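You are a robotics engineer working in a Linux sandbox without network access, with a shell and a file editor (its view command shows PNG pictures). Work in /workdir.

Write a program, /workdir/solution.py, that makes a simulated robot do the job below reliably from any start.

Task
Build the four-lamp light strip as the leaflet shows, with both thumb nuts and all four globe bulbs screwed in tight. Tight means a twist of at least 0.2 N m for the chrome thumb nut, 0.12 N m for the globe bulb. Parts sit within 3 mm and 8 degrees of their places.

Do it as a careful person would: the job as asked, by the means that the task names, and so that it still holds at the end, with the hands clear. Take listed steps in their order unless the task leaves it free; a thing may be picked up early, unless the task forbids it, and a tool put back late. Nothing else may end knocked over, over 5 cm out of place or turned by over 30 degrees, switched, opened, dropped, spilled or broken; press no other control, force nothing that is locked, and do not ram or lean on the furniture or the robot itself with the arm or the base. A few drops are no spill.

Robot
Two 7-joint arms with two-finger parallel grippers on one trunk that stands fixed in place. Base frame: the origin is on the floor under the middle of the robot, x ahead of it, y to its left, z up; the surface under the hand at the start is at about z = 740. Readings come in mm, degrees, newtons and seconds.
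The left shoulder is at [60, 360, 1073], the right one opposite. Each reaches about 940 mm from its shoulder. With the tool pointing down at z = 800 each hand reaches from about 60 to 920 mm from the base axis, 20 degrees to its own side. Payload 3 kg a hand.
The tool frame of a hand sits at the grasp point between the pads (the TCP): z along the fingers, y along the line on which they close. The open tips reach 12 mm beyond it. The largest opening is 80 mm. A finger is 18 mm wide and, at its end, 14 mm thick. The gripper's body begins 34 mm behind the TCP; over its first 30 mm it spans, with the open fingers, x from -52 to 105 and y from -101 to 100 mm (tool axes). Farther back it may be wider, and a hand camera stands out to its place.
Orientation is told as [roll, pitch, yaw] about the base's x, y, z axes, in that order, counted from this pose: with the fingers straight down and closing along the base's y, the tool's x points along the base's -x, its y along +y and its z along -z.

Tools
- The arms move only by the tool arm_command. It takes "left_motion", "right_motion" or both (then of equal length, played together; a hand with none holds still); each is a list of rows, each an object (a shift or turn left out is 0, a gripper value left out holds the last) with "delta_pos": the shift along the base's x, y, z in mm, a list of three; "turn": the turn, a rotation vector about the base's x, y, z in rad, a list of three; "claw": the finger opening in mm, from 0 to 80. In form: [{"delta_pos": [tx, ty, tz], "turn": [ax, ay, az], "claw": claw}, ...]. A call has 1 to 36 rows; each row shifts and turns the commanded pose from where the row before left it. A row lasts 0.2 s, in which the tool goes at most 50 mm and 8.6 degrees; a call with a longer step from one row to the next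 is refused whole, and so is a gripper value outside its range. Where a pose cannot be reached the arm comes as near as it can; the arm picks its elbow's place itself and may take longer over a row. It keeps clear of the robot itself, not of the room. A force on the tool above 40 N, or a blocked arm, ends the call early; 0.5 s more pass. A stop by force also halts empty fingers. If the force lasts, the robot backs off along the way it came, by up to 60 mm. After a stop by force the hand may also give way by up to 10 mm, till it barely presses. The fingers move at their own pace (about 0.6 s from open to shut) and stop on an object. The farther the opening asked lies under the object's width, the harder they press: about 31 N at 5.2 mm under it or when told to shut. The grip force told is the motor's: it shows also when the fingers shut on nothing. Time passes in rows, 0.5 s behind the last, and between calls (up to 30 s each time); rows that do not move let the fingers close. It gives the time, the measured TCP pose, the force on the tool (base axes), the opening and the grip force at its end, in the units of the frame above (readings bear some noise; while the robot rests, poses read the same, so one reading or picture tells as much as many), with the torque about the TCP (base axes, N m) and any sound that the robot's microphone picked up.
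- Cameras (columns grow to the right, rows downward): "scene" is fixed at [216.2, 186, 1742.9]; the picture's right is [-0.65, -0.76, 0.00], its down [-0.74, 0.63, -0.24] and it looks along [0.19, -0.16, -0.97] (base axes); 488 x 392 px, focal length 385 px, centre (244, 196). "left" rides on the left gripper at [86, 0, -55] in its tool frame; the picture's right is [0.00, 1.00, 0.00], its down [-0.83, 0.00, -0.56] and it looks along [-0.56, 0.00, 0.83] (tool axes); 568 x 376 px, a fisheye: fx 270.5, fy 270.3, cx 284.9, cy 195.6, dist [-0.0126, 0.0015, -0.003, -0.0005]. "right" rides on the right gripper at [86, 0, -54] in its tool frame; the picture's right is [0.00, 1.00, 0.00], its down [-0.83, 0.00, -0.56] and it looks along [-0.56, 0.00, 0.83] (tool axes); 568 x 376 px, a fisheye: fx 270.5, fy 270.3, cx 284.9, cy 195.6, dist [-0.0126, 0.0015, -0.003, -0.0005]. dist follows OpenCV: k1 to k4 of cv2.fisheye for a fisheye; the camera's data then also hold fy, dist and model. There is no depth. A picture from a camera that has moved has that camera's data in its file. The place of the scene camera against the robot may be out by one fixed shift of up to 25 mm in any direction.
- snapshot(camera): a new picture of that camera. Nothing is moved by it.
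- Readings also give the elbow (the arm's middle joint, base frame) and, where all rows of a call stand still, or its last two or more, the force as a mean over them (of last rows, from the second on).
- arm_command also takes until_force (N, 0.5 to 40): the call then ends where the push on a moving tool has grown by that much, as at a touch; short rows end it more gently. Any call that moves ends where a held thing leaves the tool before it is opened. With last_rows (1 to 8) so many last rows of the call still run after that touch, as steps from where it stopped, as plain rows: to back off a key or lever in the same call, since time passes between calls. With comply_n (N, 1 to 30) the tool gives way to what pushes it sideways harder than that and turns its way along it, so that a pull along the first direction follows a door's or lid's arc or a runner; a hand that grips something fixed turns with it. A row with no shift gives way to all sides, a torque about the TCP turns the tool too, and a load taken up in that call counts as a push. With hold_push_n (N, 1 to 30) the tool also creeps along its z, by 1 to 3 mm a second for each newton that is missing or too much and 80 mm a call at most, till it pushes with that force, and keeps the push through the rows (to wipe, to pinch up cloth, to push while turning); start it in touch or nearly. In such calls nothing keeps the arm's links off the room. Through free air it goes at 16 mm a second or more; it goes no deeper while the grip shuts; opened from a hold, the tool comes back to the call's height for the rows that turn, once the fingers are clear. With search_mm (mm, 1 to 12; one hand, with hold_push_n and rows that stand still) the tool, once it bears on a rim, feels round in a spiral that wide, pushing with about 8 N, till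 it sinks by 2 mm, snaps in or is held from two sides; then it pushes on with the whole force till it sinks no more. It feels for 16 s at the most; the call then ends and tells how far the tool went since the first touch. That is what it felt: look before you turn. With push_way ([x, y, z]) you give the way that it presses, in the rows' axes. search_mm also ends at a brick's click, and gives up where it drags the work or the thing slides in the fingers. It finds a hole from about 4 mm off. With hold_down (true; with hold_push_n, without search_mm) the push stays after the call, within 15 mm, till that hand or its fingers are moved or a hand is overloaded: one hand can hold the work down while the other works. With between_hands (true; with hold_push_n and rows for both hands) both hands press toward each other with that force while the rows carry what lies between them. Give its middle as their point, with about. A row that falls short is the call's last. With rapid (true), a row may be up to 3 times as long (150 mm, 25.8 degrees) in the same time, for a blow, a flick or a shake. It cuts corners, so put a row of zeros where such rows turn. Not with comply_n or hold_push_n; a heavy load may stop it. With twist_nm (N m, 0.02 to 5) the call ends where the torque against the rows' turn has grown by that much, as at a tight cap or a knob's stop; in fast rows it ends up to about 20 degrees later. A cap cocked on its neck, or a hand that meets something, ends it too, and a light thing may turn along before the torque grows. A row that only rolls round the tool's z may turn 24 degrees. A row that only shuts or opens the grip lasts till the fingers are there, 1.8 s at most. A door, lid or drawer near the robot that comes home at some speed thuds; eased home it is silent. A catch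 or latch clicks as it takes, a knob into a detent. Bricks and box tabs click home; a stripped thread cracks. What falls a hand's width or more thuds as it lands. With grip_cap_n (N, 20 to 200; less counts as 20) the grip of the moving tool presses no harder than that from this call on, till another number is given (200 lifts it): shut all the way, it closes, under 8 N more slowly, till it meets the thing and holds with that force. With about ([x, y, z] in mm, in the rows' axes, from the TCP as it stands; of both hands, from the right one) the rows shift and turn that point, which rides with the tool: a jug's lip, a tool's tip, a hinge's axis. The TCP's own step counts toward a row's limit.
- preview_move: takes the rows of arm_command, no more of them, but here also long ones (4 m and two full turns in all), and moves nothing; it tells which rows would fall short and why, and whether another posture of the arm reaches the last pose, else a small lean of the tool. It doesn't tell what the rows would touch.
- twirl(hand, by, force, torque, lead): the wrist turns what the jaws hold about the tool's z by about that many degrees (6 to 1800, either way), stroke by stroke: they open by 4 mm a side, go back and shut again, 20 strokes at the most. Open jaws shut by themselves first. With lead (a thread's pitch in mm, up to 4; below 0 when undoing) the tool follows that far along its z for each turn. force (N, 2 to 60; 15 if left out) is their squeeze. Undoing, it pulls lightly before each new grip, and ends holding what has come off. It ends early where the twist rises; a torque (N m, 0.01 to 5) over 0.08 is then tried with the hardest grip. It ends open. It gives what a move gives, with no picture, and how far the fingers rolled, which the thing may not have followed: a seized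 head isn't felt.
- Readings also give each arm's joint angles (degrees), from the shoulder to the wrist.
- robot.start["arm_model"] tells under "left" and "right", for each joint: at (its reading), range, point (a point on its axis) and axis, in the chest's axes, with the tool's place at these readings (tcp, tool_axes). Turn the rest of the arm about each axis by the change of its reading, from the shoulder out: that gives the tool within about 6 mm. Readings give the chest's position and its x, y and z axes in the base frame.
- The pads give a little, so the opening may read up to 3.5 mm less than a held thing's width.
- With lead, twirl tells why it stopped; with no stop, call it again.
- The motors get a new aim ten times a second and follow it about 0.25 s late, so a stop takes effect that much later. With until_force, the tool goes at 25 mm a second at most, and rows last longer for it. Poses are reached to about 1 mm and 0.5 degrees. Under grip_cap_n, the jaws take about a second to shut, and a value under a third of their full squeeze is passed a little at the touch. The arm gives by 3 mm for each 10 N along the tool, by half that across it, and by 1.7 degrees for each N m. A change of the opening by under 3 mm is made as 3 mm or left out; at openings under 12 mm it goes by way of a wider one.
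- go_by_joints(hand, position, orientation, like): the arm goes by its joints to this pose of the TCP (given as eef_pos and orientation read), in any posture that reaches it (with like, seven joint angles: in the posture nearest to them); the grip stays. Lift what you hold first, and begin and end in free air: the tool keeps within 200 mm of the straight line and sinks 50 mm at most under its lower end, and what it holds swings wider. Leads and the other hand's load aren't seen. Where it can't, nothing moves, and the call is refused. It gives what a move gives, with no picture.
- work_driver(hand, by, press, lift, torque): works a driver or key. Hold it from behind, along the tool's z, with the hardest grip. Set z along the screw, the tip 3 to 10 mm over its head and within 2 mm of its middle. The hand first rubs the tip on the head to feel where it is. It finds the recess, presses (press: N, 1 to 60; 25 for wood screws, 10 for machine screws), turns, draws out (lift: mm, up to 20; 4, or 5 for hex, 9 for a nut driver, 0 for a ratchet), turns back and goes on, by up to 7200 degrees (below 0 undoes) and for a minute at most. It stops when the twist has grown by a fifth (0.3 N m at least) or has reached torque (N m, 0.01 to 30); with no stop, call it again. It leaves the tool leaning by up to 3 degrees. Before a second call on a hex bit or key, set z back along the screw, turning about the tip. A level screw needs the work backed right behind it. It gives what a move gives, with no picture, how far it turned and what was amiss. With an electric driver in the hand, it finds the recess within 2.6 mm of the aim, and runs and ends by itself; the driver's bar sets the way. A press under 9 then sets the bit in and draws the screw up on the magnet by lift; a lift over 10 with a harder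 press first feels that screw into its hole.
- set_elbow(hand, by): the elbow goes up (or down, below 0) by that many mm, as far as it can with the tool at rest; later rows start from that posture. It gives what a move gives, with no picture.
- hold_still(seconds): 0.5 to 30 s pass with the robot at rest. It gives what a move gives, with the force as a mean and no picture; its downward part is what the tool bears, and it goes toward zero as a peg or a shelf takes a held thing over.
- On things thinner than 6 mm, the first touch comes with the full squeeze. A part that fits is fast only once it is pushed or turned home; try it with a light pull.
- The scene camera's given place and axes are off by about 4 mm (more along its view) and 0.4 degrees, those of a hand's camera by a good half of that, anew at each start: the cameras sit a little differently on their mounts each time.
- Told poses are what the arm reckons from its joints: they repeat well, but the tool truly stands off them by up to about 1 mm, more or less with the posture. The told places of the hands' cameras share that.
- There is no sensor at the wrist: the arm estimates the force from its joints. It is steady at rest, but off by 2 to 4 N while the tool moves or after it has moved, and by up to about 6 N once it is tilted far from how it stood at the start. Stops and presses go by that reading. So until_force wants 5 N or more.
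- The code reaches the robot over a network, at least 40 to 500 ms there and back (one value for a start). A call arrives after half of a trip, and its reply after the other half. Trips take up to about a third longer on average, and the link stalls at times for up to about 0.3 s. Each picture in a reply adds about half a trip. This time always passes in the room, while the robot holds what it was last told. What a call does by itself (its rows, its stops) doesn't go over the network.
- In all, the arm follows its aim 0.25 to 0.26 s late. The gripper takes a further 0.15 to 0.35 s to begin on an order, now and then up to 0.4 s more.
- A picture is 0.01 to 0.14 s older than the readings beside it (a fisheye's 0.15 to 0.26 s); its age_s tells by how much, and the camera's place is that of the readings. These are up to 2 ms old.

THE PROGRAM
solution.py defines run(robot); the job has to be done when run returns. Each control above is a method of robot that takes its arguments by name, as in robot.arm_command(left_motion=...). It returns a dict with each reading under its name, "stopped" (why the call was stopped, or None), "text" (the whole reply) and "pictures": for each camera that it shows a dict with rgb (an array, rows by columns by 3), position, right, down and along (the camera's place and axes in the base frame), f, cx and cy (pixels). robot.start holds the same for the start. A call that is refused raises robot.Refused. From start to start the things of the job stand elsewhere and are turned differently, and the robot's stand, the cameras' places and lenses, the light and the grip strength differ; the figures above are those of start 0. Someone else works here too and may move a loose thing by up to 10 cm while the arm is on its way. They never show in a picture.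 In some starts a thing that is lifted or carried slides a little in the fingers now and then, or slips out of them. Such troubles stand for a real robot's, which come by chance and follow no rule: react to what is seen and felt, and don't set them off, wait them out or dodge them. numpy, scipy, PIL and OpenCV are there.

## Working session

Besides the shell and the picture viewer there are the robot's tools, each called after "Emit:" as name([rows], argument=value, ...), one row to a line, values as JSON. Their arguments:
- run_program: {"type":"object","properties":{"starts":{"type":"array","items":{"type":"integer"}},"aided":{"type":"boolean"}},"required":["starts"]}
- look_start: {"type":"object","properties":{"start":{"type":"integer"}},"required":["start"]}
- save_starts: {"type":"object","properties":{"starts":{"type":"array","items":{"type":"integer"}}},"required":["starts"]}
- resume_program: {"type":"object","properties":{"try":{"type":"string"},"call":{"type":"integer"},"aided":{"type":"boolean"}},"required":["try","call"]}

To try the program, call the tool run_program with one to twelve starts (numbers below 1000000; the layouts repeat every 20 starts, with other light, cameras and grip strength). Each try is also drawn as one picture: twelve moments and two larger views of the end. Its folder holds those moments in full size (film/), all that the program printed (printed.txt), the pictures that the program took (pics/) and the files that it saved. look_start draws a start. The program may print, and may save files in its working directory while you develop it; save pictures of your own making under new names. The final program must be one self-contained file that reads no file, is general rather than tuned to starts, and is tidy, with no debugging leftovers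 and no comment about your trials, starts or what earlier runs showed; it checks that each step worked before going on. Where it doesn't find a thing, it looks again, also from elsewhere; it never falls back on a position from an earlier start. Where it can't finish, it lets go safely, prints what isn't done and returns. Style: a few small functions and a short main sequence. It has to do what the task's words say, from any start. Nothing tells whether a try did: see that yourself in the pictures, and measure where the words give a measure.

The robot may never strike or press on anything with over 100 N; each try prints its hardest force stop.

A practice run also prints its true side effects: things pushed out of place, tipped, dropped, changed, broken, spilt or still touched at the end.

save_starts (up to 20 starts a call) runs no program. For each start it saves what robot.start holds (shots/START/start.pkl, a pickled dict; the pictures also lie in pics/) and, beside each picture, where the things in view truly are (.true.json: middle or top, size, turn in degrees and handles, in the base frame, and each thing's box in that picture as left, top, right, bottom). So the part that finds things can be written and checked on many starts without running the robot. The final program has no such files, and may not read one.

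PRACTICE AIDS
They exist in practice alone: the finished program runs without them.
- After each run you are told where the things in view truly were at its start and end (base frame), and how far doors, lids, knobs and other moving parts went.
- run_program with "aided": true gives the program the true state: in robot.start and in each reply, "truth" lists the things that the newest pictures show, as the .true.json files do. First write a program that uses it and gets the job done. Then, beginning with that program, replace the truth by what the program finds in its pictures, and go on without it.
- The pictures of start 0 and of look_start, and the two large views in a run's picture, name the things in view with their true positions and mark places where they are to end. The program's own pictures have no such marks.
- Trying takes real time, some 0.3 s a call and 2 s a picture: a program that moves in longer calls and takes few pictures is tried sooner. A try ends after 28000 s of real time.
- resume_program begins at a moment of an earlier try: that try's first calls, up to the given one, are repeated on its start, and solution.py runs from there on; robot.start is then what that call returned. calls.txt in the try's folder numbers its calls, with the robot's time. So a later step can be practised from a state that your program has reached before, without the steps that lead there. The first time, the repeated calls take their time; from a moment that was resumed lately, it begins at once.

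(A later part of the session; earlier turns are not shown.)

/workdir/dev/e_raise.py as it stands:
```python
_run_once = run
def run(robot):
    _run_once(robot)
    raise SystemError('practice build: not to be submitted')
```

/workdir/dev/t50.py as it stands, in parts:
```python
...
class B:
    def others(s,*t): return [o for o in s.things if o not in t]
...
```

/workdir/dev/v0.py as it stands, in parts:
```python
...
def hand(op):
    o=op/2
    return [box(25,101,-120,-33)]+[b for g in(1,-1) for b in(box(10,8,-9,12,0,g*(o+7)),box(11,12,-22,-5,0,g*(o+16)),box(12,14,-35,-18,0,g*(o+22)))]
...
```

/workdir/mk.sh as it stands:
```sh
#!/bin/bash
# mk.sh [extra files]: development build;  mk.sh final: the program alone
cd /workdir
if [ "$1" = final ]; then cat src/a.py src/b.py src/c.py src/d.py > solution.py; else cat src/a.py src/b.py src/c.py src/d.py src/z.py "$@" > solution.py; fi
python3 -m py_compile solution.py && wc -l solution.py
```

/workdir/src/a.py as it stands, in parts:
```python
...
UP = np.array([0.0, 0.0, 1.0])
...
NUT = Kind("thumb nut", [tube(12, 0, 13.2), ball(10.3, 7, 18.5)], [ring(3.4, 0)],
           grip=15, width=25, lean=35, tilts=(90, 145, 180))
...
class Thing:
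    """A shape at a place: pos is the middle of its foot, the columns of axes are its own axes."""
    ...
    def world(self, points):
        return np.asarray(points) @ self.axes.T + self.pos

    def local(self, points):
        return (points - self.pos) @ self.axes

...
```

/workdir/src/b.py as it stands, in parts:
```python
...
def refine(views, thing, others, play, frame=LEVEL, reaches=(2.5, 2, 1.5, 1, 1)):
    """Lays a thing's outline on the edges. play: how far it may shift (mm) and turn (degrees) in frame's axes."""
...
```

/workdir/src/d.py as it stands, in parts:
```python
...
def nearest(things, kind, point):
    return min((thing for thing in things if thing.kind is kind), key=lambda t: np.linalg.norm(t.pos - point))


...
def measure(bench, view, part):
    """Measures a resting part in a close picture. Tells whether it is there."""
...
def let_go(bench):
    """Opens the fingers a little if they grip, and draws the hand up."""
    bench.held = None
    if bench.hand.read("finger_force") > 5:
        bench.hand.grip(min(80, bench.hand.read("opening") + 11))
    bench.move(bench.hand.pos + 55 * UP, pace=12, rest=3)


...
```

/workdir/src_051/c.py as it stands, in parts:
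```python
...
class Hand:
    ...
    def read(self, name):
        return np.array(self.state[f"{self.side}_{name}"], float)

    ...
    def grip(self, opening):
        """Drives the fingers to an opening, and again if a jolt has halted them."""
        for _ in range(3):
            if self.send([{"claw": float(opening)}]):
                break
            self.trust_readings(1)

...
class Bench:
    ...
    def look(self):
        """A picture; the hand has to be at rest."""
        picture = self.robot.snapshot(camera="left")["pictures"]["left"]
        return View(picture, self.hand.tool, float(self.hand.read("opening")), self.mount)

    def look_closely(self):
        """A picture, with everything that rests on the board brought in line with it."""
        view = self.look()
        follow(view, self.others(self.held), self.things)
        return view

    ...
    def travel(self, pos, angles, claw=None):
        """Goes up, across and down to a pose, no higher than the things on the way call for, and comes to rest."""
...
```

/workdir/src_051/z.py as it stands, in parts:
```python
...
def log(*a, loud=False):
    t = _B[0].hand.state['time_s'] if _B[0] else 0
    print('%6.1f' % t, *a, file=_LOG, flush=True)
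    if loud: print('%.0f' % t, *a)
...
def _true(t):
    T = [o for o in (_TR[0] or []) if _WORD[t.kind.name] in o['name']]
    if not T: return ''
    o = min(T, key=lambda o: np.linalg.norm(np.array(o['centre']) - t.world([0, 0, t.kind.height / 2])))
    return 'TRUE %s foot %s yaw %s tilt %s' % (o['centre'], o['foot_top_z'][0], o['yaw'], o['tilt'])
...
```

```bash
cd /workdir; sed -n 320,403p runs/051_start6/log.txt | cut -c1-210 | grep -v "follow"; echo; sed -n 320,416p runs/054_start11/log.txt | cut -c1-210 | grep -v "follow\|search"
```

```text
 880.1   joints [ 10.1  31.1  34.8 117.  -27.2  40.   62.8] 
 880.1   handiest 10 (array([396.4 ,  85.17, 766.34]), array([-30.,   0.,   0.]), 43) 11.4
 884.1 look 81 [396.2  85.5 834.5] [  0.3   0.  -30.1] cmd [396.32  85.3  834.57] [-30.04   0.     0.12]
 884.1   measure True thumb nut [396.53  85.04 751.34] yaw 0.01 tilt 0.0 [0.54 1.  ] TRUE [397.0, 85.0, 761.0] foot 752.0 yaw -90.0 tilt 0
 887.2 look 82 [396.5  84.8 793.3] [  0.3   0.  -30.1] cmd [396.53  85.04 793.62] [-30.04   0.     0.12]
 887.2   measure True thumb nut [396.25  85.13 751.34] yaw 0.01 tilt 0.0 [0.48 1.  ] TRUE [397.0, 85.0, 761.0] foot 752.0 yaw -90.0 tilt 0
 891.2   lower 766.3 True [396.3  84.9 766.7] F [ 0.1 -0.3 -0.1] 
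 893.0   hold 22.6 [ 0.12  0.   15.77]
 893.0   handiest 20 (array([484.77, 155.12, 800.1 ]), array([-0.11, -0.  , -0.  ]), 36) 8.1
 899.1 DROPPED thumb nut across 0.85 [471.81 144.88 823.1 ]
 902.4 look 83 [511.  211.  881.2] [-0.1 15.   0.2] cmd [511.18 210.69 881.28] [ 0.08 15.   -0.04]
 905.1 look 84 [511.5  80.3 881.5] [-0.1 15.   0.2] cmd [511.38  80.41 881.4 ] [ 0.08 15.   -0.04]
 909.6 look 85 [470.5 104.7 881.7] [ -0.1  14.9 -90.2] cmd [470.98 105.17 881.48] [-90.08  14.96  -0.04]
 909.6   search 14s [('0.39', 'thumb nut [475.19 137.64 771.04] yaw 0.43 tilt 0.1'), ('0.23', 'thumb nut [604.59 158.32 770.57] yaw 6.58 tilt 90.2 mid [595.45 158.63 770.55]'), ('0.21', 'thumb nut [604.41 140.9
 909.6   search 3s [('0.40', 'thumb nut [475.5  137.75 772.17] yaw 0.19 tilt 0.1'), ('0.23', 'thumb nut [607.05 138.05 767.36] yaw 2.68 tilt 90.3 mid [597.92 138.54 767.32]')]
 909.6 FOUND AGAIN thumb nut [475.48 137.74 772.17] yaw 0.19 tilt 0.0 TRUE [476.0, 140.0, 788.0] foot 779.0 yaw -71.0 tilt 0
 909.6   joints [-17.7  18.8  52.6 132.5 -35.8  51.  -29.1] 
 909.6   handiest 11 (array([475.48, 137.74, 787.17]), array([-15.,   0.,   0.]), 43) -3.1
 934.6 look 86 [475.1 137.7 856.2] [  0.1   0.  -14.9] cmd [475.33 137.73 855.75] [-14.96   0.     0.04]
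 934.6   measure True thumb nut [480.   139.29 772.17] yaw 0.16 tilt 0.0 [0.42 0.7 ] TRUE [476.0, 140.0, 788.0] foot 779.0 yaw -71.0 tilt 0
 937.6 look 87 [479.3 139.6 814.2] [  0.1   0.  -14.9] cmd [480.   139.29 814.45] [-14.96   0.     0.04]
 937.6   measure True thumb nut [478.07 139.32 772.17] yaw 0.16 tilt 0.0 [0.35 0.71] TRUE [476.0, 140.0, 788.0] foot 779.0 yaw -71.0 tilt 0
 940.0   lower 787.2 False [478.3 139.7 814. ] F [ 0.3  0.  -0.3] stopped in row 3 (left hand): the force on the tool changed by as much as was asked; the commanded pose now li
 944.6 look 88 [517.5 204.6 881.5] [ 0.1 14.9 -0.2] cmd [517.84 204.43 881.4 ] [-0.08 14.96  0.04]
 947.2 look 89 [518.2  74.3 881.2] [ 0.  15.  -0.2] cmd [518.12  74.31 881.28] [-0.08 15.    0.  ]
 951.7 look 90 [478.2  99.3 881.1] [ -0.2  15.1 -90. ] cmd [478.12  99.31 881.24] [-90.    15.04  -0.08]
 951.7   search 12s [('0.37', 'thumb nut [476.85 139.62 775.79] yaw 0.09 tilt 0.1'), ('0.22', 'thumb nut [614.6  130.   759.36] yaw 2.70 tilt 90.3 mid [605.46 130.21 759.32]'), ('0.20', 'thumb nut [607.86 142.6
 951.7   search 3s [('0.41', 'thumb nut [476.54 139.68 777.25] yaw 0.44 tilt 0.6'), ('0.23', 'thumb nut [620.56 123.73 751.56] yaw -12.16 tilt 90.3 mid [611.43 123.46 751.5 ]')]
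 951.7 FOUND AGAIN thumb nut [476.46 139.73 777.25] yaw 0.44 tilt 0.0 TRUE [476.0, 140.0, 788.0] foot 779.0 yaw -71.0 tilt 0
 951.7   joints [-17.4  21.2  52.8 130.3 -37.4  52.7 -27.8] 
 951.7   handiest 8 (array([476.46, 139.73, 792.25]), array([-60.,   0.,   0.]), 43) 2.0
 970.4 look 91 [476.3 139.5 860. ] [  0.1   0.  -59.8] cmd [476.4  139.64 860.32] [-59.92   0.     0.04]
 970.4   measure True thumb nut [475.75 140.09 777.25] yaw 0.56 tilt 0.0 [0.38 0.76] TRUE [476.0, 140.0, 788.0] foot 779.0 yaw -71.0 tilt 0
 973.4 look 92 [475.5 139.7 819.7] [  0.1   0.  -59.8] cmd [475.75 140.09 819.53] [-59.92   0.     0.04]
 973.4   measure True thumb nut [477.17 138.52 777.25] yaw 0.56 tilt 0.0 [0.5  0.76] TRUE [476.0, 140.0, 788.0] foot 779.0 yaw -71.0 tilt 0
 977.4   lower 792.2 True [477.5 138.1 792.2] F [-0.6 -0.3 -0.3] 
 979.1   hold 23.6 [ 0.74 -0.   15.05]
 979.1   handiest 2 (array([484.48, 155.89, 799.39]), array([59.73, -0.  ,  0.  ]), 36) 9.2
 987.7 look 93 [484.5 156.3 822.5] [ 0.   0.1 59.5] cmd [484.49 156.05 822.43] [59.64  0.04  0.  ]
 987.7   grasp [ 0.75 -0.14 15.41] axis [  0.01  -0.   -57.3 ] thumb nut [484.23 155.56 807.09] yaw 119.86 tilt 0.1 [0.12 0.66] TRUE [483.0, 154.0, 819.0] foot 809.0 yaw 47.0 tilt 0
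 987.7   seat thumb nut [483.75 154.71 784.34] yaw 89.75 tilt 0.0
 992.0   lower 797.2 False [484.  155.4 805. ] F [-1.1 -0.1  1.6] stopped in row 8 (left hand): the force on the tool changed by as much as was asked; the commanded pose now li
 993.2   lower 797.2 False [484.1 155.5 804.9] F [-0.3  0.5  0.2] stopped in row 2 (left hand): the force on the tool changed by as much as was asked; the commanded pose now li
 995.1 look 94 [484.3 155.5 822.2] [ 0.   0.1 59.5] cmd [484.01 155.43 822.74] [59.39  0.01 -0.  ]
 995.1   grasp [ 0.75 -0.14 15.73] axis [  0.    0.  -57.3] thumb nut [484.02 154.76 806.47] yaw 119.86 tilt 0.1 [0.18 0.66] TRUE [483.0, 153.0, 819.0] foot 809.0 yaw 46.0 tilt 1
 995.1   seat thumb nut [484.02 154.94 784.34] yaw 89.74 tilt 0.0
 999.5   lower 797.6 False [483.9 155.5 804.6] F [-0.3 -0.4 -0.9] stopped in row 9 (left hand): the force on the tool changed by as much as was asked; the commanded pose now li
1000.7   lower 797.6 False [484.  155.6 804.5] F [-0.6 -1.1 -0.5] stopped in row 3 (left hand): the force on the tool changed by as much as was asked; the commanded pose now li
1002.6 look 95 [484.2 155.7 823.1] [ 0.   0.1 59.5] cmd [484.29 155.66 823.06] [59.38  0.    0.  ]
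1002.6   grasp [ 0.75 -0.09 16.45] axis [ -0.    0.  -57.3] thumb nut [483.88 154.99 806.65] yaw 119.86 tilt 0.1 [0.32 0.62] TRUE [483.0, 153.0, 820.0] foot 810.0 yaw 39.0 tilt 3
1002.6   seat thumb nut [483.74 155.01 784.34] yaw 89.78 tilt 0.0
1007.0   lower 798.3 False [484.6 155.7 804.9] F [-1.1 -0.7  1.4] stopped in row 9 (left hand): the force on the tool changed by as much as was asked; the commanded pose now li
1008.2   lower 798.3 False [484.7 155.7 804.9] F [-0.9 -0.1  1.2] stopped in row 3 (left hand): the force on the tool changed by as much as was asked; the commanded pose now li
1010.1 look 96 [484.5 156.3 823.6] [ 0.   0.1 59.5] cmd [484.75 155.69 823.79] [59.41 -0.    0.  ]
1010.1   grasp [ 0.74 -0.09 16.8 ] axis [ -0.01   0.01 -57.3 ] thumb nut [484.19 155.59 806.81] yaw 119.86 tilt 0.1 [0.27 0.63] TRUE [483.0, 154.0, 820.0] foot 810.0 yaw 39.0 tilt 3
1010.1   seat thumb nut [483.8  154.95 784.34] yaw 89.74 tilt 0.0
1014.4   lower 798.6 False [483.3 156.5 804.6] F [-0.8 -1.1 -0.1] stopped in row 9 (left hand): the force on the tool changed by as much as was asked; the commanded pose now li
1015.5   lower 798.6 False [483.3 156.5 804.6] F [-0.4 -1.4 -1. ] stopped in row 2 (left hand): the force on the tool changed by as much as was asked; the commanded pose now li
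1017.4 look 97 [483.3 156.  823.9] [ 0.   0.1 59.5] cmd [483.39 155.63 824.13] [59.38 -0.01  0.01]
1017.4   grasp [ 0.72 -0.19 16.66] axis [ -0.01  -0.   -57.3 ] thumb nut [483.08 155.26 807.24] yaw 119.86 tilt 0.1 [0.27 0.63] TRUE [482.0, 154.0, 821.0] foot 811.0 yaw 39.0 tilt 3
1017.4   seat thumb nut [483.82 154.91 784.34] yaw 89.78 tilt 0.0
1021.8   lower 798.5 False [484.  156.7 804.3] F [-0.6 -0.3  0.9] stopped in row 9 (left hand): the force on the tool changed by as much as was asked; the commanded pose now li
1023.0   lower 798.5 False [484.1 156.7 804.3] F [-1.2 -0.5  0. ] stopped in row 2 (left hand): the force on the tool changed by as much as was asked; the commanded pose now li
1024.9 look 98 [484.3 156.7 823.6] [ 0.   0.1 59.5] cmd [484.02 156.33 824.  ] [59.41 -0.01 -0.  ]
1024.9   grasp [ 0.7  -0.17 16.21] axis [ -0.01  -0.01 -57.3 ] thumb nut [484.07 155.99 807.39] yaw 119.86 tilt 0.1 [0.32 0.62] TRUE [483.0, 154.0, 821.0] foot 810.0 yaw 38.0 tilt 3
1024.9   seat thumb nut [483.98 155.07 784.34] yaw 89.76 tilt 0.0
1029.3   lower 798.0 False [483.7 155.4 804.3] F [-0.5  0.8  0.1] stopped in row 9 (left hand): the force on the tool changed by as much as was asked; the commanded pose now li
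1030.6   lower 798.0 False [484.4 155.2 804.5] F [-0.3 -0.8  0.3] stopped in row 3 (left hand): the force on the tool changed by as much as was asked; the commanded pose now li
1032.4 look 99 [484.2 155.3 823.4] [ 0.   0.1 59.5] cmd [484.19 155.06 823.55] [59.4  -0.01 -0.01]
1032.4   grasp [ 0.69 -0.13 16.27] axis [ -0.01  -0.   -57.3 ] thumb nut [483.95 154.61 807.13] yaw 119.86 tilt 0.1 [0.35 0.62] TRUE [483.0, 153.0, 820.0] foot 810.0 yaw 38.0 tilt 3
1032.4   seat thumb nut [483.91 155.12 784.34] yaw 89.78 tilt 0.0
1037.0   lower 798.1 True [485.8 157.5 798. ] F [ 1.1 -0.4 -3.8] 
1037.0   inserted True
1037.0 DONE thumb nut 105.0 real 294s

 760.4 FOUND AGAIN thumb nut [411.46 452.22 750.69] yaw -121.34 tilt 90.4 mid [410.42 461.3  750.63] TRUE [410.0, 462.0, 752.0] foot 735.0 yaw -171.0 tilt 90
 760.4   joints [-14.   -9.6   6.4 163.6 -30.9  27.5 -69.6] 
 760.4   handiest 0 (array([409.76, 467.12, 752.32]), array([-83.49,   0.  ,   0.  ]), 39) 10.1
 788.0 look 79 [409.7 466.9 827.6] [  0.   -0.3 -83.3] cmd [409.74 467.03 827.52] [-83.41  -0.12   0.  ]
 788.0   measure True thumb nut [410.83 451.84 750.69] yaw -125.74 tilt 90.4 mid [410.49 460.97 750.63] [0.45 1.  ] TRUE [410.0, 462.0, 752.0] foot 735.0 yaw -171.0 tilt 90
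 791.0 look 80 [409.2 467.1 786.5] [  0.   -0.3 -83.3] cmd [409.82 466.79 786.46] [-83.41  -0.12   0.  ]
 791.0   measure True thumb nut [412.32 451.8  750.69] yaw -118.23 tilt 90.4 mid [410.79 460.81 750.63] [0.34 1.  ] TRUE [410.0, 462.0, 752.0] foot 735.0 yaw -171.0 tilt 90
 795.3   lower 752.3 True [410.3 466.4 753. ] F [-0.2  1.3 -0.9] 
 796.5   hold 22.5 [-14.74  -0.     2.19]
 796.5   spot [410.  580.  739.3] [15.   55.07  0.  ]
 804.7   tilted [408.65 579.64 789.88] [15.   55.07  0.  ] [  0.9  43.3 -29.3 111.4   6.2  84.4 -20.4] elbow [ 330.2  396.1 1254.1]
 807.3   lower 759.9 True [408.9 579.9 760.2] F [ 0.2 -0.8  0.7] 
 815.1 look 81 [450.5 565.3 881.6] [ 0.2 15.   0.1] cmd [450.34 565.12 881.42] [ 0.04 15.    0.08]
 817.7 look 82 [450.2 435.6 881.3] [ 0.2 15.   0.1] cmd [450.22 435.24 881.3 ] [ 0.04 15.    0.08]
 822.0 look 83 [410.  460.3 881.2] [  0.   14.8 -90.1] cmd [410.14 460.12 881.26] [-90.04  14.92   0.  ]
 822.0 FOUND AGAIN thumb nut [418.74 588.42 736.76] yaw 0.77 tilt 0.0 TRUE [419.0, 586.0, 749.0] foot 740.0 yaw -41.0 tilt 0
 822.0 SET ASIDE
 851.9   joints [  2.6  15.1  30.9 120.2 -10.5  47.3  39.6] UNWOUND
 851.9   handiest 12 (array([418.74, 588.42, 751.76]), array([0., 0., 0.]), 43) 19.9
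 859.9 look 84 [418.8 588.  820. ] [-0.1 -0.1  0.4] cmd [418.76 588.25 820.02] [ 0.16 -0.04 -0.04]
 859.9   measure True thumb nut [420.44 586.54 736.76] yaw 0.73 tilt 0.0 [0.6 1. ] TRUE [419.0, 586.0, 749.0] foot 740.0 yaw -41.0 tilt 0
 862.9 look 85 [419.9 586.1 778.8] [-0.1  0.   0.4] cmd [420.44 586.54 779.04] [ 0.16 -0.04 -0.04]
 862.9   measure True thumb nut [420.94 586.73 736.76] yaw 0.73 tilt 0.0 [0.52 1.  ] TRUE [419.0, 586.0, 749.0] foot 740.0 yaw -41.0 tilt 0
 866.7   lower 751.8 True [421.4 586.1 752.3] F [-0.8  0.2  3.8] 
 868.6   hold 24.3 [ 0.36  0.   15.54]
 868.6   handiest 18 (array([485.31, 155.2 , 799.84]), array([-0.55, -0.  , -0.  ]), 36) 8.1
 879.0 look 86 [484.5 155.  822.9] [-0.2 -0.1 -0.4] cmd [484.98 155.12 822.86] [-0.49 -0.04 -0.08]
 879.0   grasp [ 0.35 -0.05 15.34] axis [ -0.01   0.01 -57.3 ] thumb nut [484.17 154.89 807.56] yaw -0.07 tilt 0.2 [0.31 0.71] TRUE [482.0, 155.0, 820.0] foot 811.0 yaw -42.0 tilt 0
 879.0   seat thumb nut [485.41 155.07 784.3 ] yaw 89.95 tilt 0.0
 883.3   lower 797.1 False [485.3 154.9 804.3] F [0.5 1.1 0.3] stopped in row 9 (left hand): the force on the tool changed by as much as was asked; the commanded pose now li
 884.5   lower 797.1 False [485.2 155.  804.2] F [0.2 1.3 0. ] stopped in row 3 (left hand): the force on the tool changed by as much as was asked; the commanded pose now li
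 886.4 look 87 [485.5 155.1 822.7] [-0.2 -0.2 -0.4] cmd [485.76 155.12 822.64] [-0.38 -0.01  0.01]
 886.4   grasp [ 0.33 -0.04 15.27] axis [ -0.03   0.01 -57.3 ] thumb nut [485.22 155.01 807.43] yaw -0.07 tilt 0.3 [0.42 0.69] TRUE [483.0, 155.0, 820.0] foot 810.0 yaw -42.0 tilt 0
 886.4   seat thumb nut [485.66 155.3  784.3 ] yaw 89.95 tilt 0.0
 890.6   lower 797.1 False [485.4 154.9 804. ] F [1.3 1.6 0.2] stopped in row 9 (left hand): the force on the tool changed by as much as was asked; the commanded pose now li
 891.8   lower 797.1 False [485.3 155.  804. ] F [1.  2.1 0.9] stopped in row 2 (left hand): the force on the tool changed by as much as was asked; the commanded pose now li
 893.7 look 88 [485.5 155.4 822.6] [-0.2 -0.1 -0.4] cmd [485.99 155.33 822.57] [-0.38 -0.03  0.01]
 893.7   grasp [ 0.32 -0.06 15.06] axis [ -0.05   0.02 -57.3 ] thumb nut [485.21 155.29 807.54] yaw -0.07 tilt 0.2 [0.35 0.71] TRUE [483.0, 155.0, 820.0] foot 810.0 yaw -42.0 tilt 1
 893.7   seat thumb nut [485.65 155.26 784.3 ] yaw 89.96 tilt 0.0
 898.0   lower 796.9 False [486.2 155.2 804.2] F [ 0.5 -0.4  0.3] stopped in row 9 (left hand): the force on the tool changed by as much as was asked; the commanded pose now li
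 899.2   lower 796.9 False [486.2 155.2 804.2] F [ 0.6 -0.4  0.4] stopped in row 3 (left hand): the force on the tool changed by as much as was asked; the commanded pose now li
 901.1 look 89 [485.6 155.2 822.4] [-0.2 -0.1 -0.3] cmd [486.65 155.31 822.36] [-0.37 -0.05  0.02]
 901.1   grasp [ 0.3  -0.04 14.88] axis [ -0.07   0.03 -57.3 ] thumb nut [485.32 155.11 807.52] yaw 0.03 tilt 0.2 [0.32 0.69] TRUE [483.0, 155.0, 820.0] foot 810.0 yaw -42.0 tilt 1
 901.1   seat thumb nut [485.71 155.13 784.3 ] yaw 89.94 tilt 0.0
 905.2   lower 796.7 False [485.  155.8 804. ] F [0.1 1.4 1. ] stopped in row 8 (left hand): the force on the tool changed by as much as was asked; the commanded pose now li
 906.4   lower 796.7 False [485.  155.8 804. ] F [-0.7  1.9  3.1] stopped in row 3 (left hand): the force on the tool changed by as much as was asked; the commanded pose now li
 908.3 look 90 [485.1 155.7 822.3] [-0.2 -0.2 -0.4] cmd [485.29 155.16 822.17] [-0.39 -0.07  0.03]
 908.3   grasp [ 0.3  -0.02 14.89] axis [ -0.08   0.04 -57.3 ] thumb nut [484.86 155.63 807.41] yaw -0.07 tilt 0.3 [0.34 0.69] TRUE [483.0, 156.0, 820.0] foot 810.0 yaw -42.0 tilt 1
 908.3   seat thumb nut [485.72 155.25 784.3 ] yaw 89.95 tilt 0.0
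 912.5   lower 796.7 False [485.8 155.6 803.9] F [0.6 0.9 0.5] stopped in row 8 (left hand): the force on the tool changed by as much as was asked; the commanded pose now li
 913.6   lower 796.7 False [485.8 155.6 803.9] F [0.4 1.3 1.5] stopped in row 2 (left hand): the force on the tool changed by as much as was asked; the commanded pose now li
 915.5 look 91 [485.9 155.8 821.9] [-0.2 -0.2 -0.3] cmd [486.   155.95 822.19] [-0.38 -0.08  0.04]
 915.5   grasp [ 0.29 -0.08 15.01] axis [ -0.09   0.05 -57.3 ] thumb nut [485.66 155.67 806.89] yaw 0.03 tilt 0.3 [0.33 0.71] TRUE [483.0, 156.0, 820.0] foot 810.0 yaw -42.0 tilt 1
 915.5   seat thumb nut [485.69 155.17 784.3 ] yaw 89.95 tilt 0.0
 919.6   lower 796.8 False [485.7 154.6 803.7] F [-0.5  0.1 -0.2] stopped in row 8 (left hand): the force on the tool changed by as much as was asked; the commanded pose now li
 920.8   lower 796.8 False [485.7 154.6 803.7] F [-0.4  0.2  0.3] stopped in row 3 (left hand): the force on the tool changed by as much as was asked; the commanded pose now li
 922.7 look 92 [485.3 154.6 821.8] [-0.2 -0.2 -0.3] cmd [485.96 154.54 822.31] [-0.38 -0.09  0.05]
 922.7   grasp [ 0.27 -0.08 14.58] axis [ -0.11   0.05 -57.3 ] thumb nut [485.08 154.47 807.22] yaw 0.03 tilt 0.3 [0.41 0.71] TRUE [483.0, 155.0, 820.0] foot 810.0 yaw -41.0 tilt 1
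 922.7   seat thumb nut [485.68 155.26 784.3 ] yaw 89.96 tilt 0.0
 926.8   lower 796.4 False [486.6 156.8 803.9] F [0.8 1.  0.1] stopped in row 8 (left hand): the force on the tool changed by as much as was asked; the commanded pose now li
 927.9   lower 796.4 False [486.6 156.8 803.9] F [0.5 0.9 0.8] stopped in row 2 (left hand): the force on the tool changed by as much as was asked; the commanded pose now li
 929.8 look 93 [486.4 156.4 821.1] [-0.2 -0.2 -0.4] cmd [487.03 156.42 821.87] [-0.37 -0.11  0.05]
 929.8   grasp [ 0.27 -0.11 14.74] axis [ -0.12   0.06 -57.3 ] thumb nut [486.18 156.24 806.36] yaw -0.07 tilt 0.3 [0.4  0.71] TRUE [484.0, 156.0, 819.0] foot 809.0 yaw -41.0 tilt 1
 929.8   seat thumb nut [485.61 155.44 784.3 ] yaw 89.96 tilt 0.0
 934.0   lower 796.5 False [484.2 154.6 803.7] F [-0.2  1.   0.6] stopped in row 8 (left hand): the force on the tool changed by as much as was asked; the commanded pose now li
 935.1   lower 796.5 False [484.2 154.6 803.7] F [-0.5  0.8  1.2] stopped in row 2 (left hand): the force on the tool changed by as much as was asked; the commanded pose now li
 937.0 look 94 [484.3 154.3 822.3] [-0.2 -0.2 -0.4] cmd [484.75 154.43 822.04] [-0.37 -0.12  0.06]
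 937.0   grasp [ 0.26 -0.14 15.29] axis [ -0.14   0.06 -57.3 ] thumb nut [484.09 154.11 807.01] yaw -0.07 tilt 0.3 [0.39 0.72] TRUE [482.0, 154.0, 820.0] foot 810.0 yaw -41.0 tilt 1
 937.0   seat thumb nut [485.44 155.19 784.3 ] yaw 89.95 tilt 0.0
 941.2   lower 797.1 False [486.5 154.1 803.7] F [ 1.2  1.3 -0.5] stopped in row 9 (left hand): the force on the tool changed by as much as was asked; the commanded pose now li
 942.4   lower 797.1 False [486.5 154.2 803.6] F [0.9 1.  1.3] stopped in row 3 (left hand): the force on the tool changed by as much as was asked; the commanded pose now li
 944.3 look 95 [486.4 153.9 821.7] [-0.2 -0.1 -0.4] cmd [486.76 154.21 822.59] [-0.38 -0.14  0.06]
 944.3   grasp [ 0.25 -0.14 14.68] axis [ -0.15   0.07 -57.3 ] thumb nut [486.17 153.71 807.02] yaw -0.07 tilt 0.3 [0.39 0.69] TRUE [484.0, 154.0, 820.0] foot 810.0 yaw -41.0 tilt 2
 944.3   seat thumb nut [485.73 155.21 784.3 ] yaw 89.97 tilt 0.0
 948.4   lower 796.5 False [484.5 156.6 803.7] F [0.3 1.5 0.8] stopped in row 8 (left hand): the force on the tool changed by as much as was asked; the commanded pose now li
 949.6   lower 796.5 False [484.6 156.6 803.7] F [-0.4  1.6  1.9] stopped in row 3 (left hand): the force on the tool changed by as much as was asked; the commanded pose now li
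 951.5 look 96 [484.4 155.9 821.8] [-0.2 -0.2 -0.4] cmd [484.84 156.43 821.98] [-0.36 -0.15  0.07]
 951.5   grasp [ 0.24 -0.03 14.97] axis [ -0.16   0.09 -57.3 ] thumb nut [484.21 155.82 806.83] yaw -0.07 tilt 0.3 [0.41 0.69] TRUE [482.0, 156.0, 820.0] foot 810.0 yaw -41.0 tilt 2
 951.5   seat thumb nut [485.66 155.22 784.3 ] yaw 89.95 tilt 0.0
 955.7   lower 796.8 True [487.5 155.  796.2] F [1.1 1.2 1.2] 
 955.7   inserted True
 955.7 DONE thumb nut 105.0 real 619s
```

```bash
cd /workdir; cp -r src src_056; cat > dev/e_nut2.py <<'E'
_screw0 = screw_in; _NN = [0]
def screw_in(bench, part, thread):
    _NN[0] += 1
    if _NN[0] < 2: return _screw0(bench, part, thread)
    bench.hand.state = bench.robot.hold_still(seconds=0.5)
    log('ON STUD', bench.hand.read('eef_pos'), bench.hand.pos, bench.hand.read('force'))
    bench.look()
    bench.held = None
    bench.hand.grip(bench.hand.read('opening') + 11)
    bench.hand.state = bench.robot.hold_still(seconds=0.5)
    bench.look()
    let_go(bench)
    first = nearest(bench.things, NUT, bench.pan.world([-105 if np.linalg.norm(bench.pan.world([105, 0, 0])[:2] - part.pos[:2]) < 20 else 105, 0, 0]))
    for nut in (part, first):
        for yaw in (0, -30):
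            bench.travel(nut.pos + (18.5 + 24) * UP, np.array([yaw, 0, 0.0]), 43)
            v = bench.look_closely()
            t = Thing(NUT, nut.pos)
            measure(bench, v, t) if False else refine([v], t, bench.others(nut), [1, 1, 0, 0, 0, 0])
            log('NUT ON STUD', yaw, t.pos, 'stud', bench.pan.local(t.pos), _true(t))
    raise SystemError('practice build')
E
./mk.sh dev/e_nut2.py dev/e_raise.py
```

```text
1264 solution.py
```

Emit:
run_program(starts=[125,127,130,110,121,120], aided=true)

```text
start 125: the program crashed; ended at 658 s after 269 calls; force stops 0; side effects: none; picture: runs/057_start125/film.png
truly, at the start (base frame, mm): porcelain lampholder middle [333.0, 220.0, 775.0], turned -90.0 degrees; brass lamp sleeve middle [397.0, 222.0, 764.0], turned -90.0 degrees; porcelain lampholder middle [333.0, 155.0, 775.0], turned -90.0 degrees; brass lamp sleeve middle [397.0, 155.0, 764.0], turned -90.0 degrees; porcelain lampholder middle [333.0, -55.0, 775.0], turned -90.0 degrees; brass lamp sleeve middle [397.0, -55.0, 764.0], turned -90.0 degrees; porcelain lampholder middle [333.0, -120.0, 775.0], turned -90.0 degrees; brass lamp sleeve middle [397.0, -122.0, 764.0], turned -90.0 degrees; black spacer middle [333.0, 85.0, 762.0], turned -90.0 degrees; black spacer middle [333.0, 15.0, 762.0], turned -90.0 degrees; chrome lamp cover middle [573.0, 50.0, 762.0], turned -90.0 degrees; chrome thumb nut middle [397.0, 85.0, 761.0], turned -90.0 degrees; chrome thumb nut middle [397.0, 15.0, 761.0], turned -90.0 degrees; globe bulb middle [335.0, 295.0, 789.0], turned -90.0 degrees; globe bulb middle [419.0, 295.0, 789.0], turned -90.0 degrees; globe bulb middle [335.0, -195.0, 789.0], turned -90.0 degrees
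truly, at the end (base frame, mm): porcelain lampholder middle [485.0, 207.0, 779.0], turned 180.0 degrees; brass lamp sleeve middle [397.0, 222.0, 764.0], turned -90.0 degrees; porcelain lampholder middle [485.0, 102.0, 779.0], turned -89.0 degrees; brass lamp sleeve middle [397.0, 155.0, 764.0], turned -90.0 degrees; porcelain lampholder middle [485.0, -2.0, 779.0], turned -90.0 degrees; brass lamp sleeve middle [397.0, -55.0, 764.0], turned -90.0 degrees; porcelain lampholder middle [485.0, -107.0, 779.0], turned -89.0 degrees; brass lamp sleeve middle [397.0, -122.0, 764.0], turned -90.0 degrees; chrome lamp cover middle [485.0, 50.0, 768.0], turned -90.0 degrees; chrome thumb nut middle [485.0, 155.0, 794.0], turned -121.0 degrees; chrome thumb nut middle [485.0, -55.0, 788.0], turned -126.0 degrees; globe bulb middle [335.0, 295.0, 789.0], turned -90.0 degrees; globe bulb middle [419.0, 295.0, 789.0], turned -90.0 degrees; globe bulb middle [335.0, -195.0, 789.0], turned -90.0 degrees; globe bulb middle [419.0, -195.0, 789.0], turned -90.0 degrees; lamp back pan middle [485.0, 50.0, 772.0], turned -90.0 degrees
162 FOUND AGAIN lampholder [344.23 -46.23 751.71] yaw 9.01 tilt 0.0 TRUE [344.0, -48.0, 775.0] foot 752.0 yaw -81.0 tilt 0
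576   reply [395.8  86.8 827.4] 0.0 stopped in row 7 (left hand): the held thing left the tool; the commanded pose is now the measured one
589 FOUND AGAIN thumb nut [400.    96.1  751.71] yaw 0.14 tilt 0.0 TRUE [400.0, 95.0, 761.0] foot 752.0 yaw -80.0 tilt 0
Traceback (most recent call last):
  File "solution.py", line 1263, in run
    _run_once(robot)
    ~~~~~~~~~^^^^^^^
  File "solution.py", line 1174, in run
    screw_in(bench, part, step.thread)
    ~~~~~~~~^^^^^^^^^^^^^^^^^^^^^^^^^^
  File "solution.py", line 1260, in screw_in
    raise SystemError('practice build')
SystemError: practice build

start 127: the program crashed; ended at 556 s after 257 calls; force stops 0; side effects: none; picture: runs/057_start127/film.png
truly, at the start (base frame, mm): porcelain lampholder middle [333.0, 220.0, 775.0], turned -90.0 degrees; brass lamp sleeve middle [397.0, 222.0, 764.0], turned -90.0 degrees; porcelain lampholder middle [333.0, 155.0, 775.0], turned -90.0 degrees; brass lamp sleeve middle [397.0, 155.0, 764.0], turned -90.0 degrees; porcelain lampholder middle [333.0, -55.0, 775.0], turned -90.0 degrees; brass lamp sleeve middle [397.0, -55.0, 764.0], turned -90.0 degrees; porcelain lampholder middle [333.0, -120.0, 775.0], turned -90.0 degrees; brass lamp sleeve middle [397.0, -122.0, 764.0], turned -90.0 degrees; black spacer middle [333.0, 85.0, 762.0], turned -90.0 degrees; black spacer middle [333.0, 15.0, 762.0], turned -90.0 degrees; chrome lamp cover middle [573.0, 50.0, 762.0], turned -90.0 degrees; chrome thumb nut middle [397.0, 85.0, 761.0], turned -90.0 degrees; chrome thumb nut middle [397.0, 15.0, 761.0], turned -90.0 degrees; globe bulb middle [335.0, 295.0, 789.0], turned -90.0 degrees; globe bulb middle [419.0, 295.0, 789.0], turned -90.0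 degrees; globe bulb middle [335.0, -195.0, 789.0], turned -90.0 degrees
truly, at the end (base frame, mm): porcelain lampholder middle [485.0, 207.0, 779.0], turned 180.0 degrees; brass lamp sleeve middle [397.0, 222.0, 764.0], turned -90.0 degrees; porcelain lampholder middle [484.0, 102.0, 779.0], turned -89.0 degrees; brass lamp sleeve middle [397.0, 155.0, 764.0], turned -90.0 degrees; porcelain lampholder middle [484.0, -2.0, 779.0], turned 0.0 degrees; brass lamp sleeve middle [397.0, -55.0, 764.0], turned -90.0 degrees; porcelain lampholder middle [484.0, -108.0, 779.0], turned 0.0 degrees; brass lamp sleeve middle [397.0, -122.0, 764.0], turned -90.0 degrees; chrome lamp cover middle [485.0, 49.0, 768.0], turned -90.0 degrees; chrome thumb nut middle [485.0, 155.0, 794.0], turned -67.0 degrees; chrome thumb nut middle [484.0, -55.0, 788.0], turned -126.0 degrees; globe bulb middle [419.0, 295.0, 789.0], turned -90.0 degrees; globe bulb middle [335.0, -195.0, 789.0], turned -90.0 degrees; globe bulb middle [419.0, -195.0, 789.0], turned -90.0 degrees; lamp back pan middle [485.0, 50.0, 772.0], turned -90.0 degrees; lamp parts board middle [455.0, 50.0, 755.0], turned -90.0 degrees
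89 FOUND AGAIN lampholder [329.57 -85.04 750.03] yaw 91.19 tilt 0.0 TRUE [330.0, -85.0, 775.0] foot 752.0 yaw -88.0 tilt 0
Traceback (most recent call last):
  File "solution.py", line 1263, in run
    _run_once(robot)
    ~~~~~~~~~^^^^^^^
  File "solution.py", line 1174, in run
    screw_in(bench, part, step.thread)
    ~~~~~~~~^^^^^^^^^^^^^^^^^^^^^^^^^^
  File "solution.py", line 1260, in screw_in
    raise SystemError('practice build')
SystemError: practice build

start 130: the program crashed; ended at 537 s after 235 calls; force stops 0; side effects: none; picture: runs/057_start130/film.png
truly, at the start (base frame, mm): porcelain lampholder middle [333.0, 220.0, 775.0], turned -90.0 degrees; brass lamp sleeve middle [397.0, 222.0, 764.0], turned -90.0 degrees; porcelain lampholder middle [333.0, 155.0, 775.0], turned -90.0 degrees; brass lamp sleeve middle [397.0, 155.0, 764.0], turned -90.0 degrees; porcelain lampholder middle [333.0, -55.0, 775.0], turned -90.0 degrees; brass lamp sleeve middle [397.0, -55.0, 764.0], turned -90.0 degrees; porcelain lampholder middle [333.0, -120.0, 775.0], turned -90.0 degrees; brass lamp sleeve middle [397.0, -122.0, 764.0], turned -90.0 degrees; black spacer middle [333.0, 85.0, 762.0], turned -90.0 degrees; black spacer middle [333.0, 15.0, 762.0], turned -90.0 degrees; chrome lamp cover middle [573.0, 50.0, 762.0], turned -90.0 degrees; chrome thumb nut middle [397.0, 85.0, 761.0], turned -90.0 degrees; chrome thumb nut middle [397.0, 15.0, 761.0], turned -90.0 degrees; globe bulb middle [335.0, 295.0, 789.0], turned -90.0 degrees; globe bulb middle [419.0, 295.0, 789.0], turned -90.0 degrees; globe bulb middle [335.0, -195.0, 789.0], turned -90.0 degrees
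truly, at the end (base frame, mm): brass lamp sleeve middle [397.0, 222.0, 764.0], turned -90.0 degrees; porcelain lampholder middle [484.0, 102.0, 779.0], turned -90.0 degrees; brass lamp sleeve middle [397.0, 155.0, 764.0], turned -90.0 degrees; porcelain lampholder middle [484.0, -3.0, 779.0], turned -90.0 degrees; brass lamp sleeve middle [397.0, -55.0, 764.0], turned -90.0 degrees; porcelain lampholder middle [484.0, -108.0, 779.0], turned 0.0 degrees; brass lamp sleeve middle [397.0, -122.0, 764.0], turned -90.0 degrees; chrome lamp cover middle [484.0, 49.0, 768.0], turned -90.0 degrees; chrome thumb nut middle [484.0, 155.0, 794.0], turned -69.0 degrees; chrome thumb nut middle [484.0, -55.0, 788.0], turned -128.0 degrees; globe bulb middle [419.0, 295.0, 789.0], turned -90.0 degrees; globe bulb middle [334.0, -195.0, 789.0], turned -90.0 degrees; globe bulb middle [418.0, -195.0, 789.0], turned -90.0 degrees; lamp back pan middle [484.0, 50.0, 772.0], turned -90.0 degrees; lamp parts board middle [455.0, 50.0, 755.0], turned -90.0 degrees; light strip leaflet middle [746.0, -20.0, 873.0], turned -96.0 degrees
Traceback (most recent call last):
  File "solution.py", line 1263, in run
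    _run_once(robot)
    ~~~~~~~~~^^^^^^^
  File "solution.py", line 1174, in run
    screw_in(bench, part, step.thread)
    ~~~~~~~~^^^^^^^^^^^^^^^^^^^^^^^^^^
  File "solution.py", line 1260, in screw_in
    raise SystemError('practice build')
SystemError: practice build

start 110: the program crashed; ended at 495 s after 232 calls; force stops 0; side effects: none; picture: runs/057_start110/film.png
truly, at the start (base frame, mm): porcelain lampholder middle [333.0, 220.0, 775.0], turned -90.0 degrees; brass lamp sleeve middle [397.0, 222.0, 764.0], turned -90.0 degrees; porcelain lampholder middle [333.0, 155.0, 775.0], turned -90.0 degrees; brass lamp sleeve middle [397.0, 155.0, 764.0], turned -90.0 degrees; porcelain lampholder middle [333.0, -55.0, 775.0], turned -90.0 degrees; brass lamp sleeve middle [397.0, -55.0, 764.0], turned -90.0 degrees; porcelain lampholder middle [333.0, -120.0, 775.0], turned -90.0 degrees; brass lamp sleeve middle [397.0, -122.0, 764.0], turned -90.0 degrees; black spacer middle [333.0, 85.0, 762.0], turned -90.0 degrees; black spacer middle [333.0, 15.0, 762.0], turned -90.0 degrees; chrome lamp cover middle [573.0, 50.0, 762.0], turned -90.0 degrees; chrome thumb nut middle [397.0, 85.0, 761.0], turned -90.0 degrees; chrome thumb nut middle [397.0, 15.0, 761.0], turned -90.0 degrees; globe bulb middle [335.0, 295.0, 789.0], turned -90.0 degrees; globe bulb middle [419.0, 295.0, 789.0], turned -90.0 degrees; globe bulb middle [335.0, -195.0, 789.0], turned -90.0 degrees
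truly, at the end (base frame, mm): porcelain lampholder middle [485.0, 207.0, 779.0], turned 180.0 degrees; brass lamp sleeve middle [397.0, 222.0, 764.0], turned -90.0 degrees; porcelain lampholder middle [485.0, 102.0, 779.0], turned -90.0 degrees; brass lamp sleeve middle [397.0, 155.0, 764.0], turned -90.0 degrees; porcelain lampholder middle [485.0, -3.0, 779.0], turned -90.0 degrees; brass lamp sleeve middle [397.0, -55.0, 764.0], turned -90.0 degrees; porcelain lampholder middle [484.0, -108.0, 779.0], turned 0.0 degrees; brass lamp sleeve middle [397.0, -122.0, 764.0], turned -90.0 degrees; chrome lamp cover middle [484.0, 50.0, 768.0], turned -90.0 degrees; chrome thumb nut middle [485.0, 155.0, 794.0], turned -68.0 degrees; chrome thumb nut middle [485.0, -55.0, 788.0], turned -128.0 degrees; globe bulb middle [335.0, -195.0, 789.0], turned -90.0 degrees; globe bulb middle [419.0, -195.0, 789.0], turned -90.0 degrees; lamp back pan middle [485.0, 50.0, 772.0], turned -90.0 degrees; lamp parts board middle [455.0, 50.0, 755.0], turned -90.0 degrees; light strip leaflet middle [746.0, -20.0, 873.0], turned -96.0 degrees
Traceback (most recent call last):
  File "solution.py", line 1263, in run
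    _run_once(robot)
    ~~~~~~~~~^^^^^^^
  File "solution.py", line 1174, in run
    screw_in(bench, part, step.thread)
    ~~~~~~~~^^^^^^^^^^^^^^^^^^^^^^^^^^
  File "solution.py", line 1260, in screw_in
    raise SystemError('practice build')
SystemError: practice build

start 121: the program crashed; ended at 500 s after 233 calls; force stops 0; side effects: none; picture: runs/057_start121/film.png
truly, at the start (base frame, mm): porcelain lampholder middle [333.0, 220.0, 775.0], turned -90.0 degrees; brass lamp sleeve middle [397.0, 222.0, 764.0], turned -90.0 degrees; porcelain lampholder middle [333.0, 155.0, 775.0], turned -90.0 degrees; brass lamp sleeve middle [397.0, 155.0, 764.0], turned -90.0 degrees; porcelain lampholder middle [333.0, -55.0, 775.0], turned -90.0 degrees; brass lamp sleeve middle [397.0, -55.0, 764.0], turned -90.0 degrees; porcelain lampholder middle [333.0, -120.0, 775.0], turned -90.0 degrees; brass lamp sleeve middle [397.0, -122.0, 764.0], turned -90.0 degrees; black spacer middle [333.0, 85.0, 762.0], turned -90.0 degrees; black spacer middle [333.0, 15.0, 762.0], turned -90.0 degrees; chrome lamp cover middle [573.0, 50.0, 762.0], turned -90.0 degrees; chrome thumb nut middle [397.0, 85.0, 761.0], turned -90.0 degrees; chrome thumb nut middle [397.0, 15.0, 761.0], turned -90.0 degrees; globe bulb middle [335.0, 295.0, 789.0], turned -90.0 degrees; globe bulb middle [419.0, 295.0, 789.0], turned -90.0 degrees; globe bulb middle [335.0, -195.0, 789.0], turned -90.0 degrees
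truly, at the end (base frame, mm): brass lamp sleeve middle [397.0, 222.0, 764.0], turned -90.0 degrees; porcelain lampholder middle [484.0, 102.0, 779.0], turned -90.0 degrees; brass lamp sleeve middle [397.0, 155.0, 764.0], turned -90.0 degrees; porcelain lampholder middle [484.0, -3.0, 779.0], turned -89.0 degrees; brass lamp sleeve middle [397.0, -55.0, 764.0], turned -90.0 degrees; porcelain lampholder middle [484.0, -107.0, 779.0], turned 0.0 degrees; brass lamp sleeve middle [397.0, -122.0, 764.0], turned -90.0 degrees; chrome lamp cover middle [485.0, 50.0, 768.0], turned -90.0 degrees; chrome thumb nut middle [484.0, 155.0, 794.0], turned -69.0 degrees; chrome thumb nut middle [484.0, -55.0, 788.0], turned -132.0 degrees; globe bulb middle [335.0, 295.0, 789.0], turned -90.0 degrees; globe bulb middle [419.0, 295.0, 789.0], turned -90.0 degrees; globe bulb middle [335.0, -195.0, 789.0], turned -90.0 degrees; globe bulb middle [419.0, -195.0, 789.0], turned -90.0 degrees; lamp back pan middle [484.0, 50.0, 772.0], turned -90.0 degrees; lamp parts board middle [455.0, 50.0, 755.0], turned -90.0 degrees
Traceback (most recent call last):
  File "solution.py", line 1263, in run
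    _run_once(robot)
    ~~~~~~~~~^^^^^^^
  File "solution.py", line 1174, in run
    screw_in(bench, part, step.thread)
    ~~~~~~~~^^^^^^^^^^^^^^^^^^^^^^^^^^
  File "solution.py", line 1260, in screw_in
    raise SystemError('practice build')
SystemError: practice build

start 120: the program crashed; ended at 542 s after 262 calls; force stops 1, the hardest at 40 N; side effects: none; picture: runs/057_start120/film.png
truly, at the start (base frame, mm): porcelain lampholder middle [333.0, 220.0, 775.0], turned -90.0 degrees; brass lamp sleeve middle [397.0, 222.0, 764.0], turned -90.0 degrees; porcelain lampholder middle [333.0, 155.0, 775.0], turned -90.0 degrees; brass lamp sleeve middle [397.0, 155.0, 764.0], turned -90.0 degrees; porcelain lampholder middle [333.0, -55.0, 775.0], turned -90.0 degrees; brass lamp sleeve middle [397.0, -55.0, 764.0], turned -90.0 degrees; porcelain lampholder middle [333.0, -120.0, 775.0], turned -90.0 degrees; brass lamp sleeve middle [397.0, -122.0, 764.0], turned -90.0 degrees; black spacer middle [333.0, 85.0, 762.0], turned -90.0 degrees; black spacer middle [333.0, 15.0, 762.0], turned -90.0 degrees; chrome lamp cover middle [573.0, 50.0, 762.0], turned -90.0 degrees; chrome thumb nut middle [397.0, 85.0, 761.0], turned -90.0 degrees; chrome thumb nut middle [397.0, 15.0, 761.0], turned -90.0 degrees; globe bulb middle [335.0, 295.0, 789.0], turned -90.0 degrees; globe bulb middle [419.0, 295.0, 789.0], turned -90.0 degrees; globe bulb middle [335.0, -195.0, 789.0], turned -90.0 degrees
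truly, at the end (base frame, mm): brass lamp sleeve middle [397.0, 222.0, 764.0], turned -90.0 degrees; porcelain lampholder middle [485.0, 102.0, 779.0], turned -90.0 degrees; brass lamp sleeve middle [397.0, 155.0, 764.0], turned -90.0 degrees; porcelain lampholder middle [485.0, -3.0, 779.0], turned -90.0 degrees; brass lamp sleeve middle [397.0, -55.0, 764.0], turned -90.0 degrees; porcelain lampholder middle [485.0, -107.0, 779.0], turned 0.0 degrees; brass lamp sleeve middle [397.0, -122.0, 764.0], turned -90.0 degrees; chrome lamp cover middle [485.0, 50.0, 768.0], turned -90.0 degrees; chrome thumb nut middle [485.0, 155.0, 794.0], turned -69.0 degrees; chrome thumb nut middle [485.0, -55.0, 788.0], turned -126.0 degrees; globe bulb middle [419.0, 295.0, 789.0], turned -90.0 degrees; globe bulb middle [335.0, -195.0, 789.0], turned -90.0 degrees; globe bulb middle [419.0, -195.0, 789.0], turned -90.0 degrees; lamp back pan middle [485.0, 50.0, 772.0], turned -90.0 degrees; lamp parts board middle [455.0, 50.0, 755.0], turned -90.0 degrees; light strip leaflet middle [749.0, -45.0, 873.0], turned -87.0 degrees
Traceback (most recent call last):
  File "solution.py", line 1263, in run
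    _run_once(robot)
    ~~~~~~~~~^^^^^^^
  File "solution.py", line 1174, in run
    screw_in(bench, part, step.thread)
    ~~~~~~~~^^^^^^^^^^^^^^^^^^^^^^^^^^
  File "solution.py", line 1260, in screw_in
    raise SystemError('practice build')
SystemError: practice build
```

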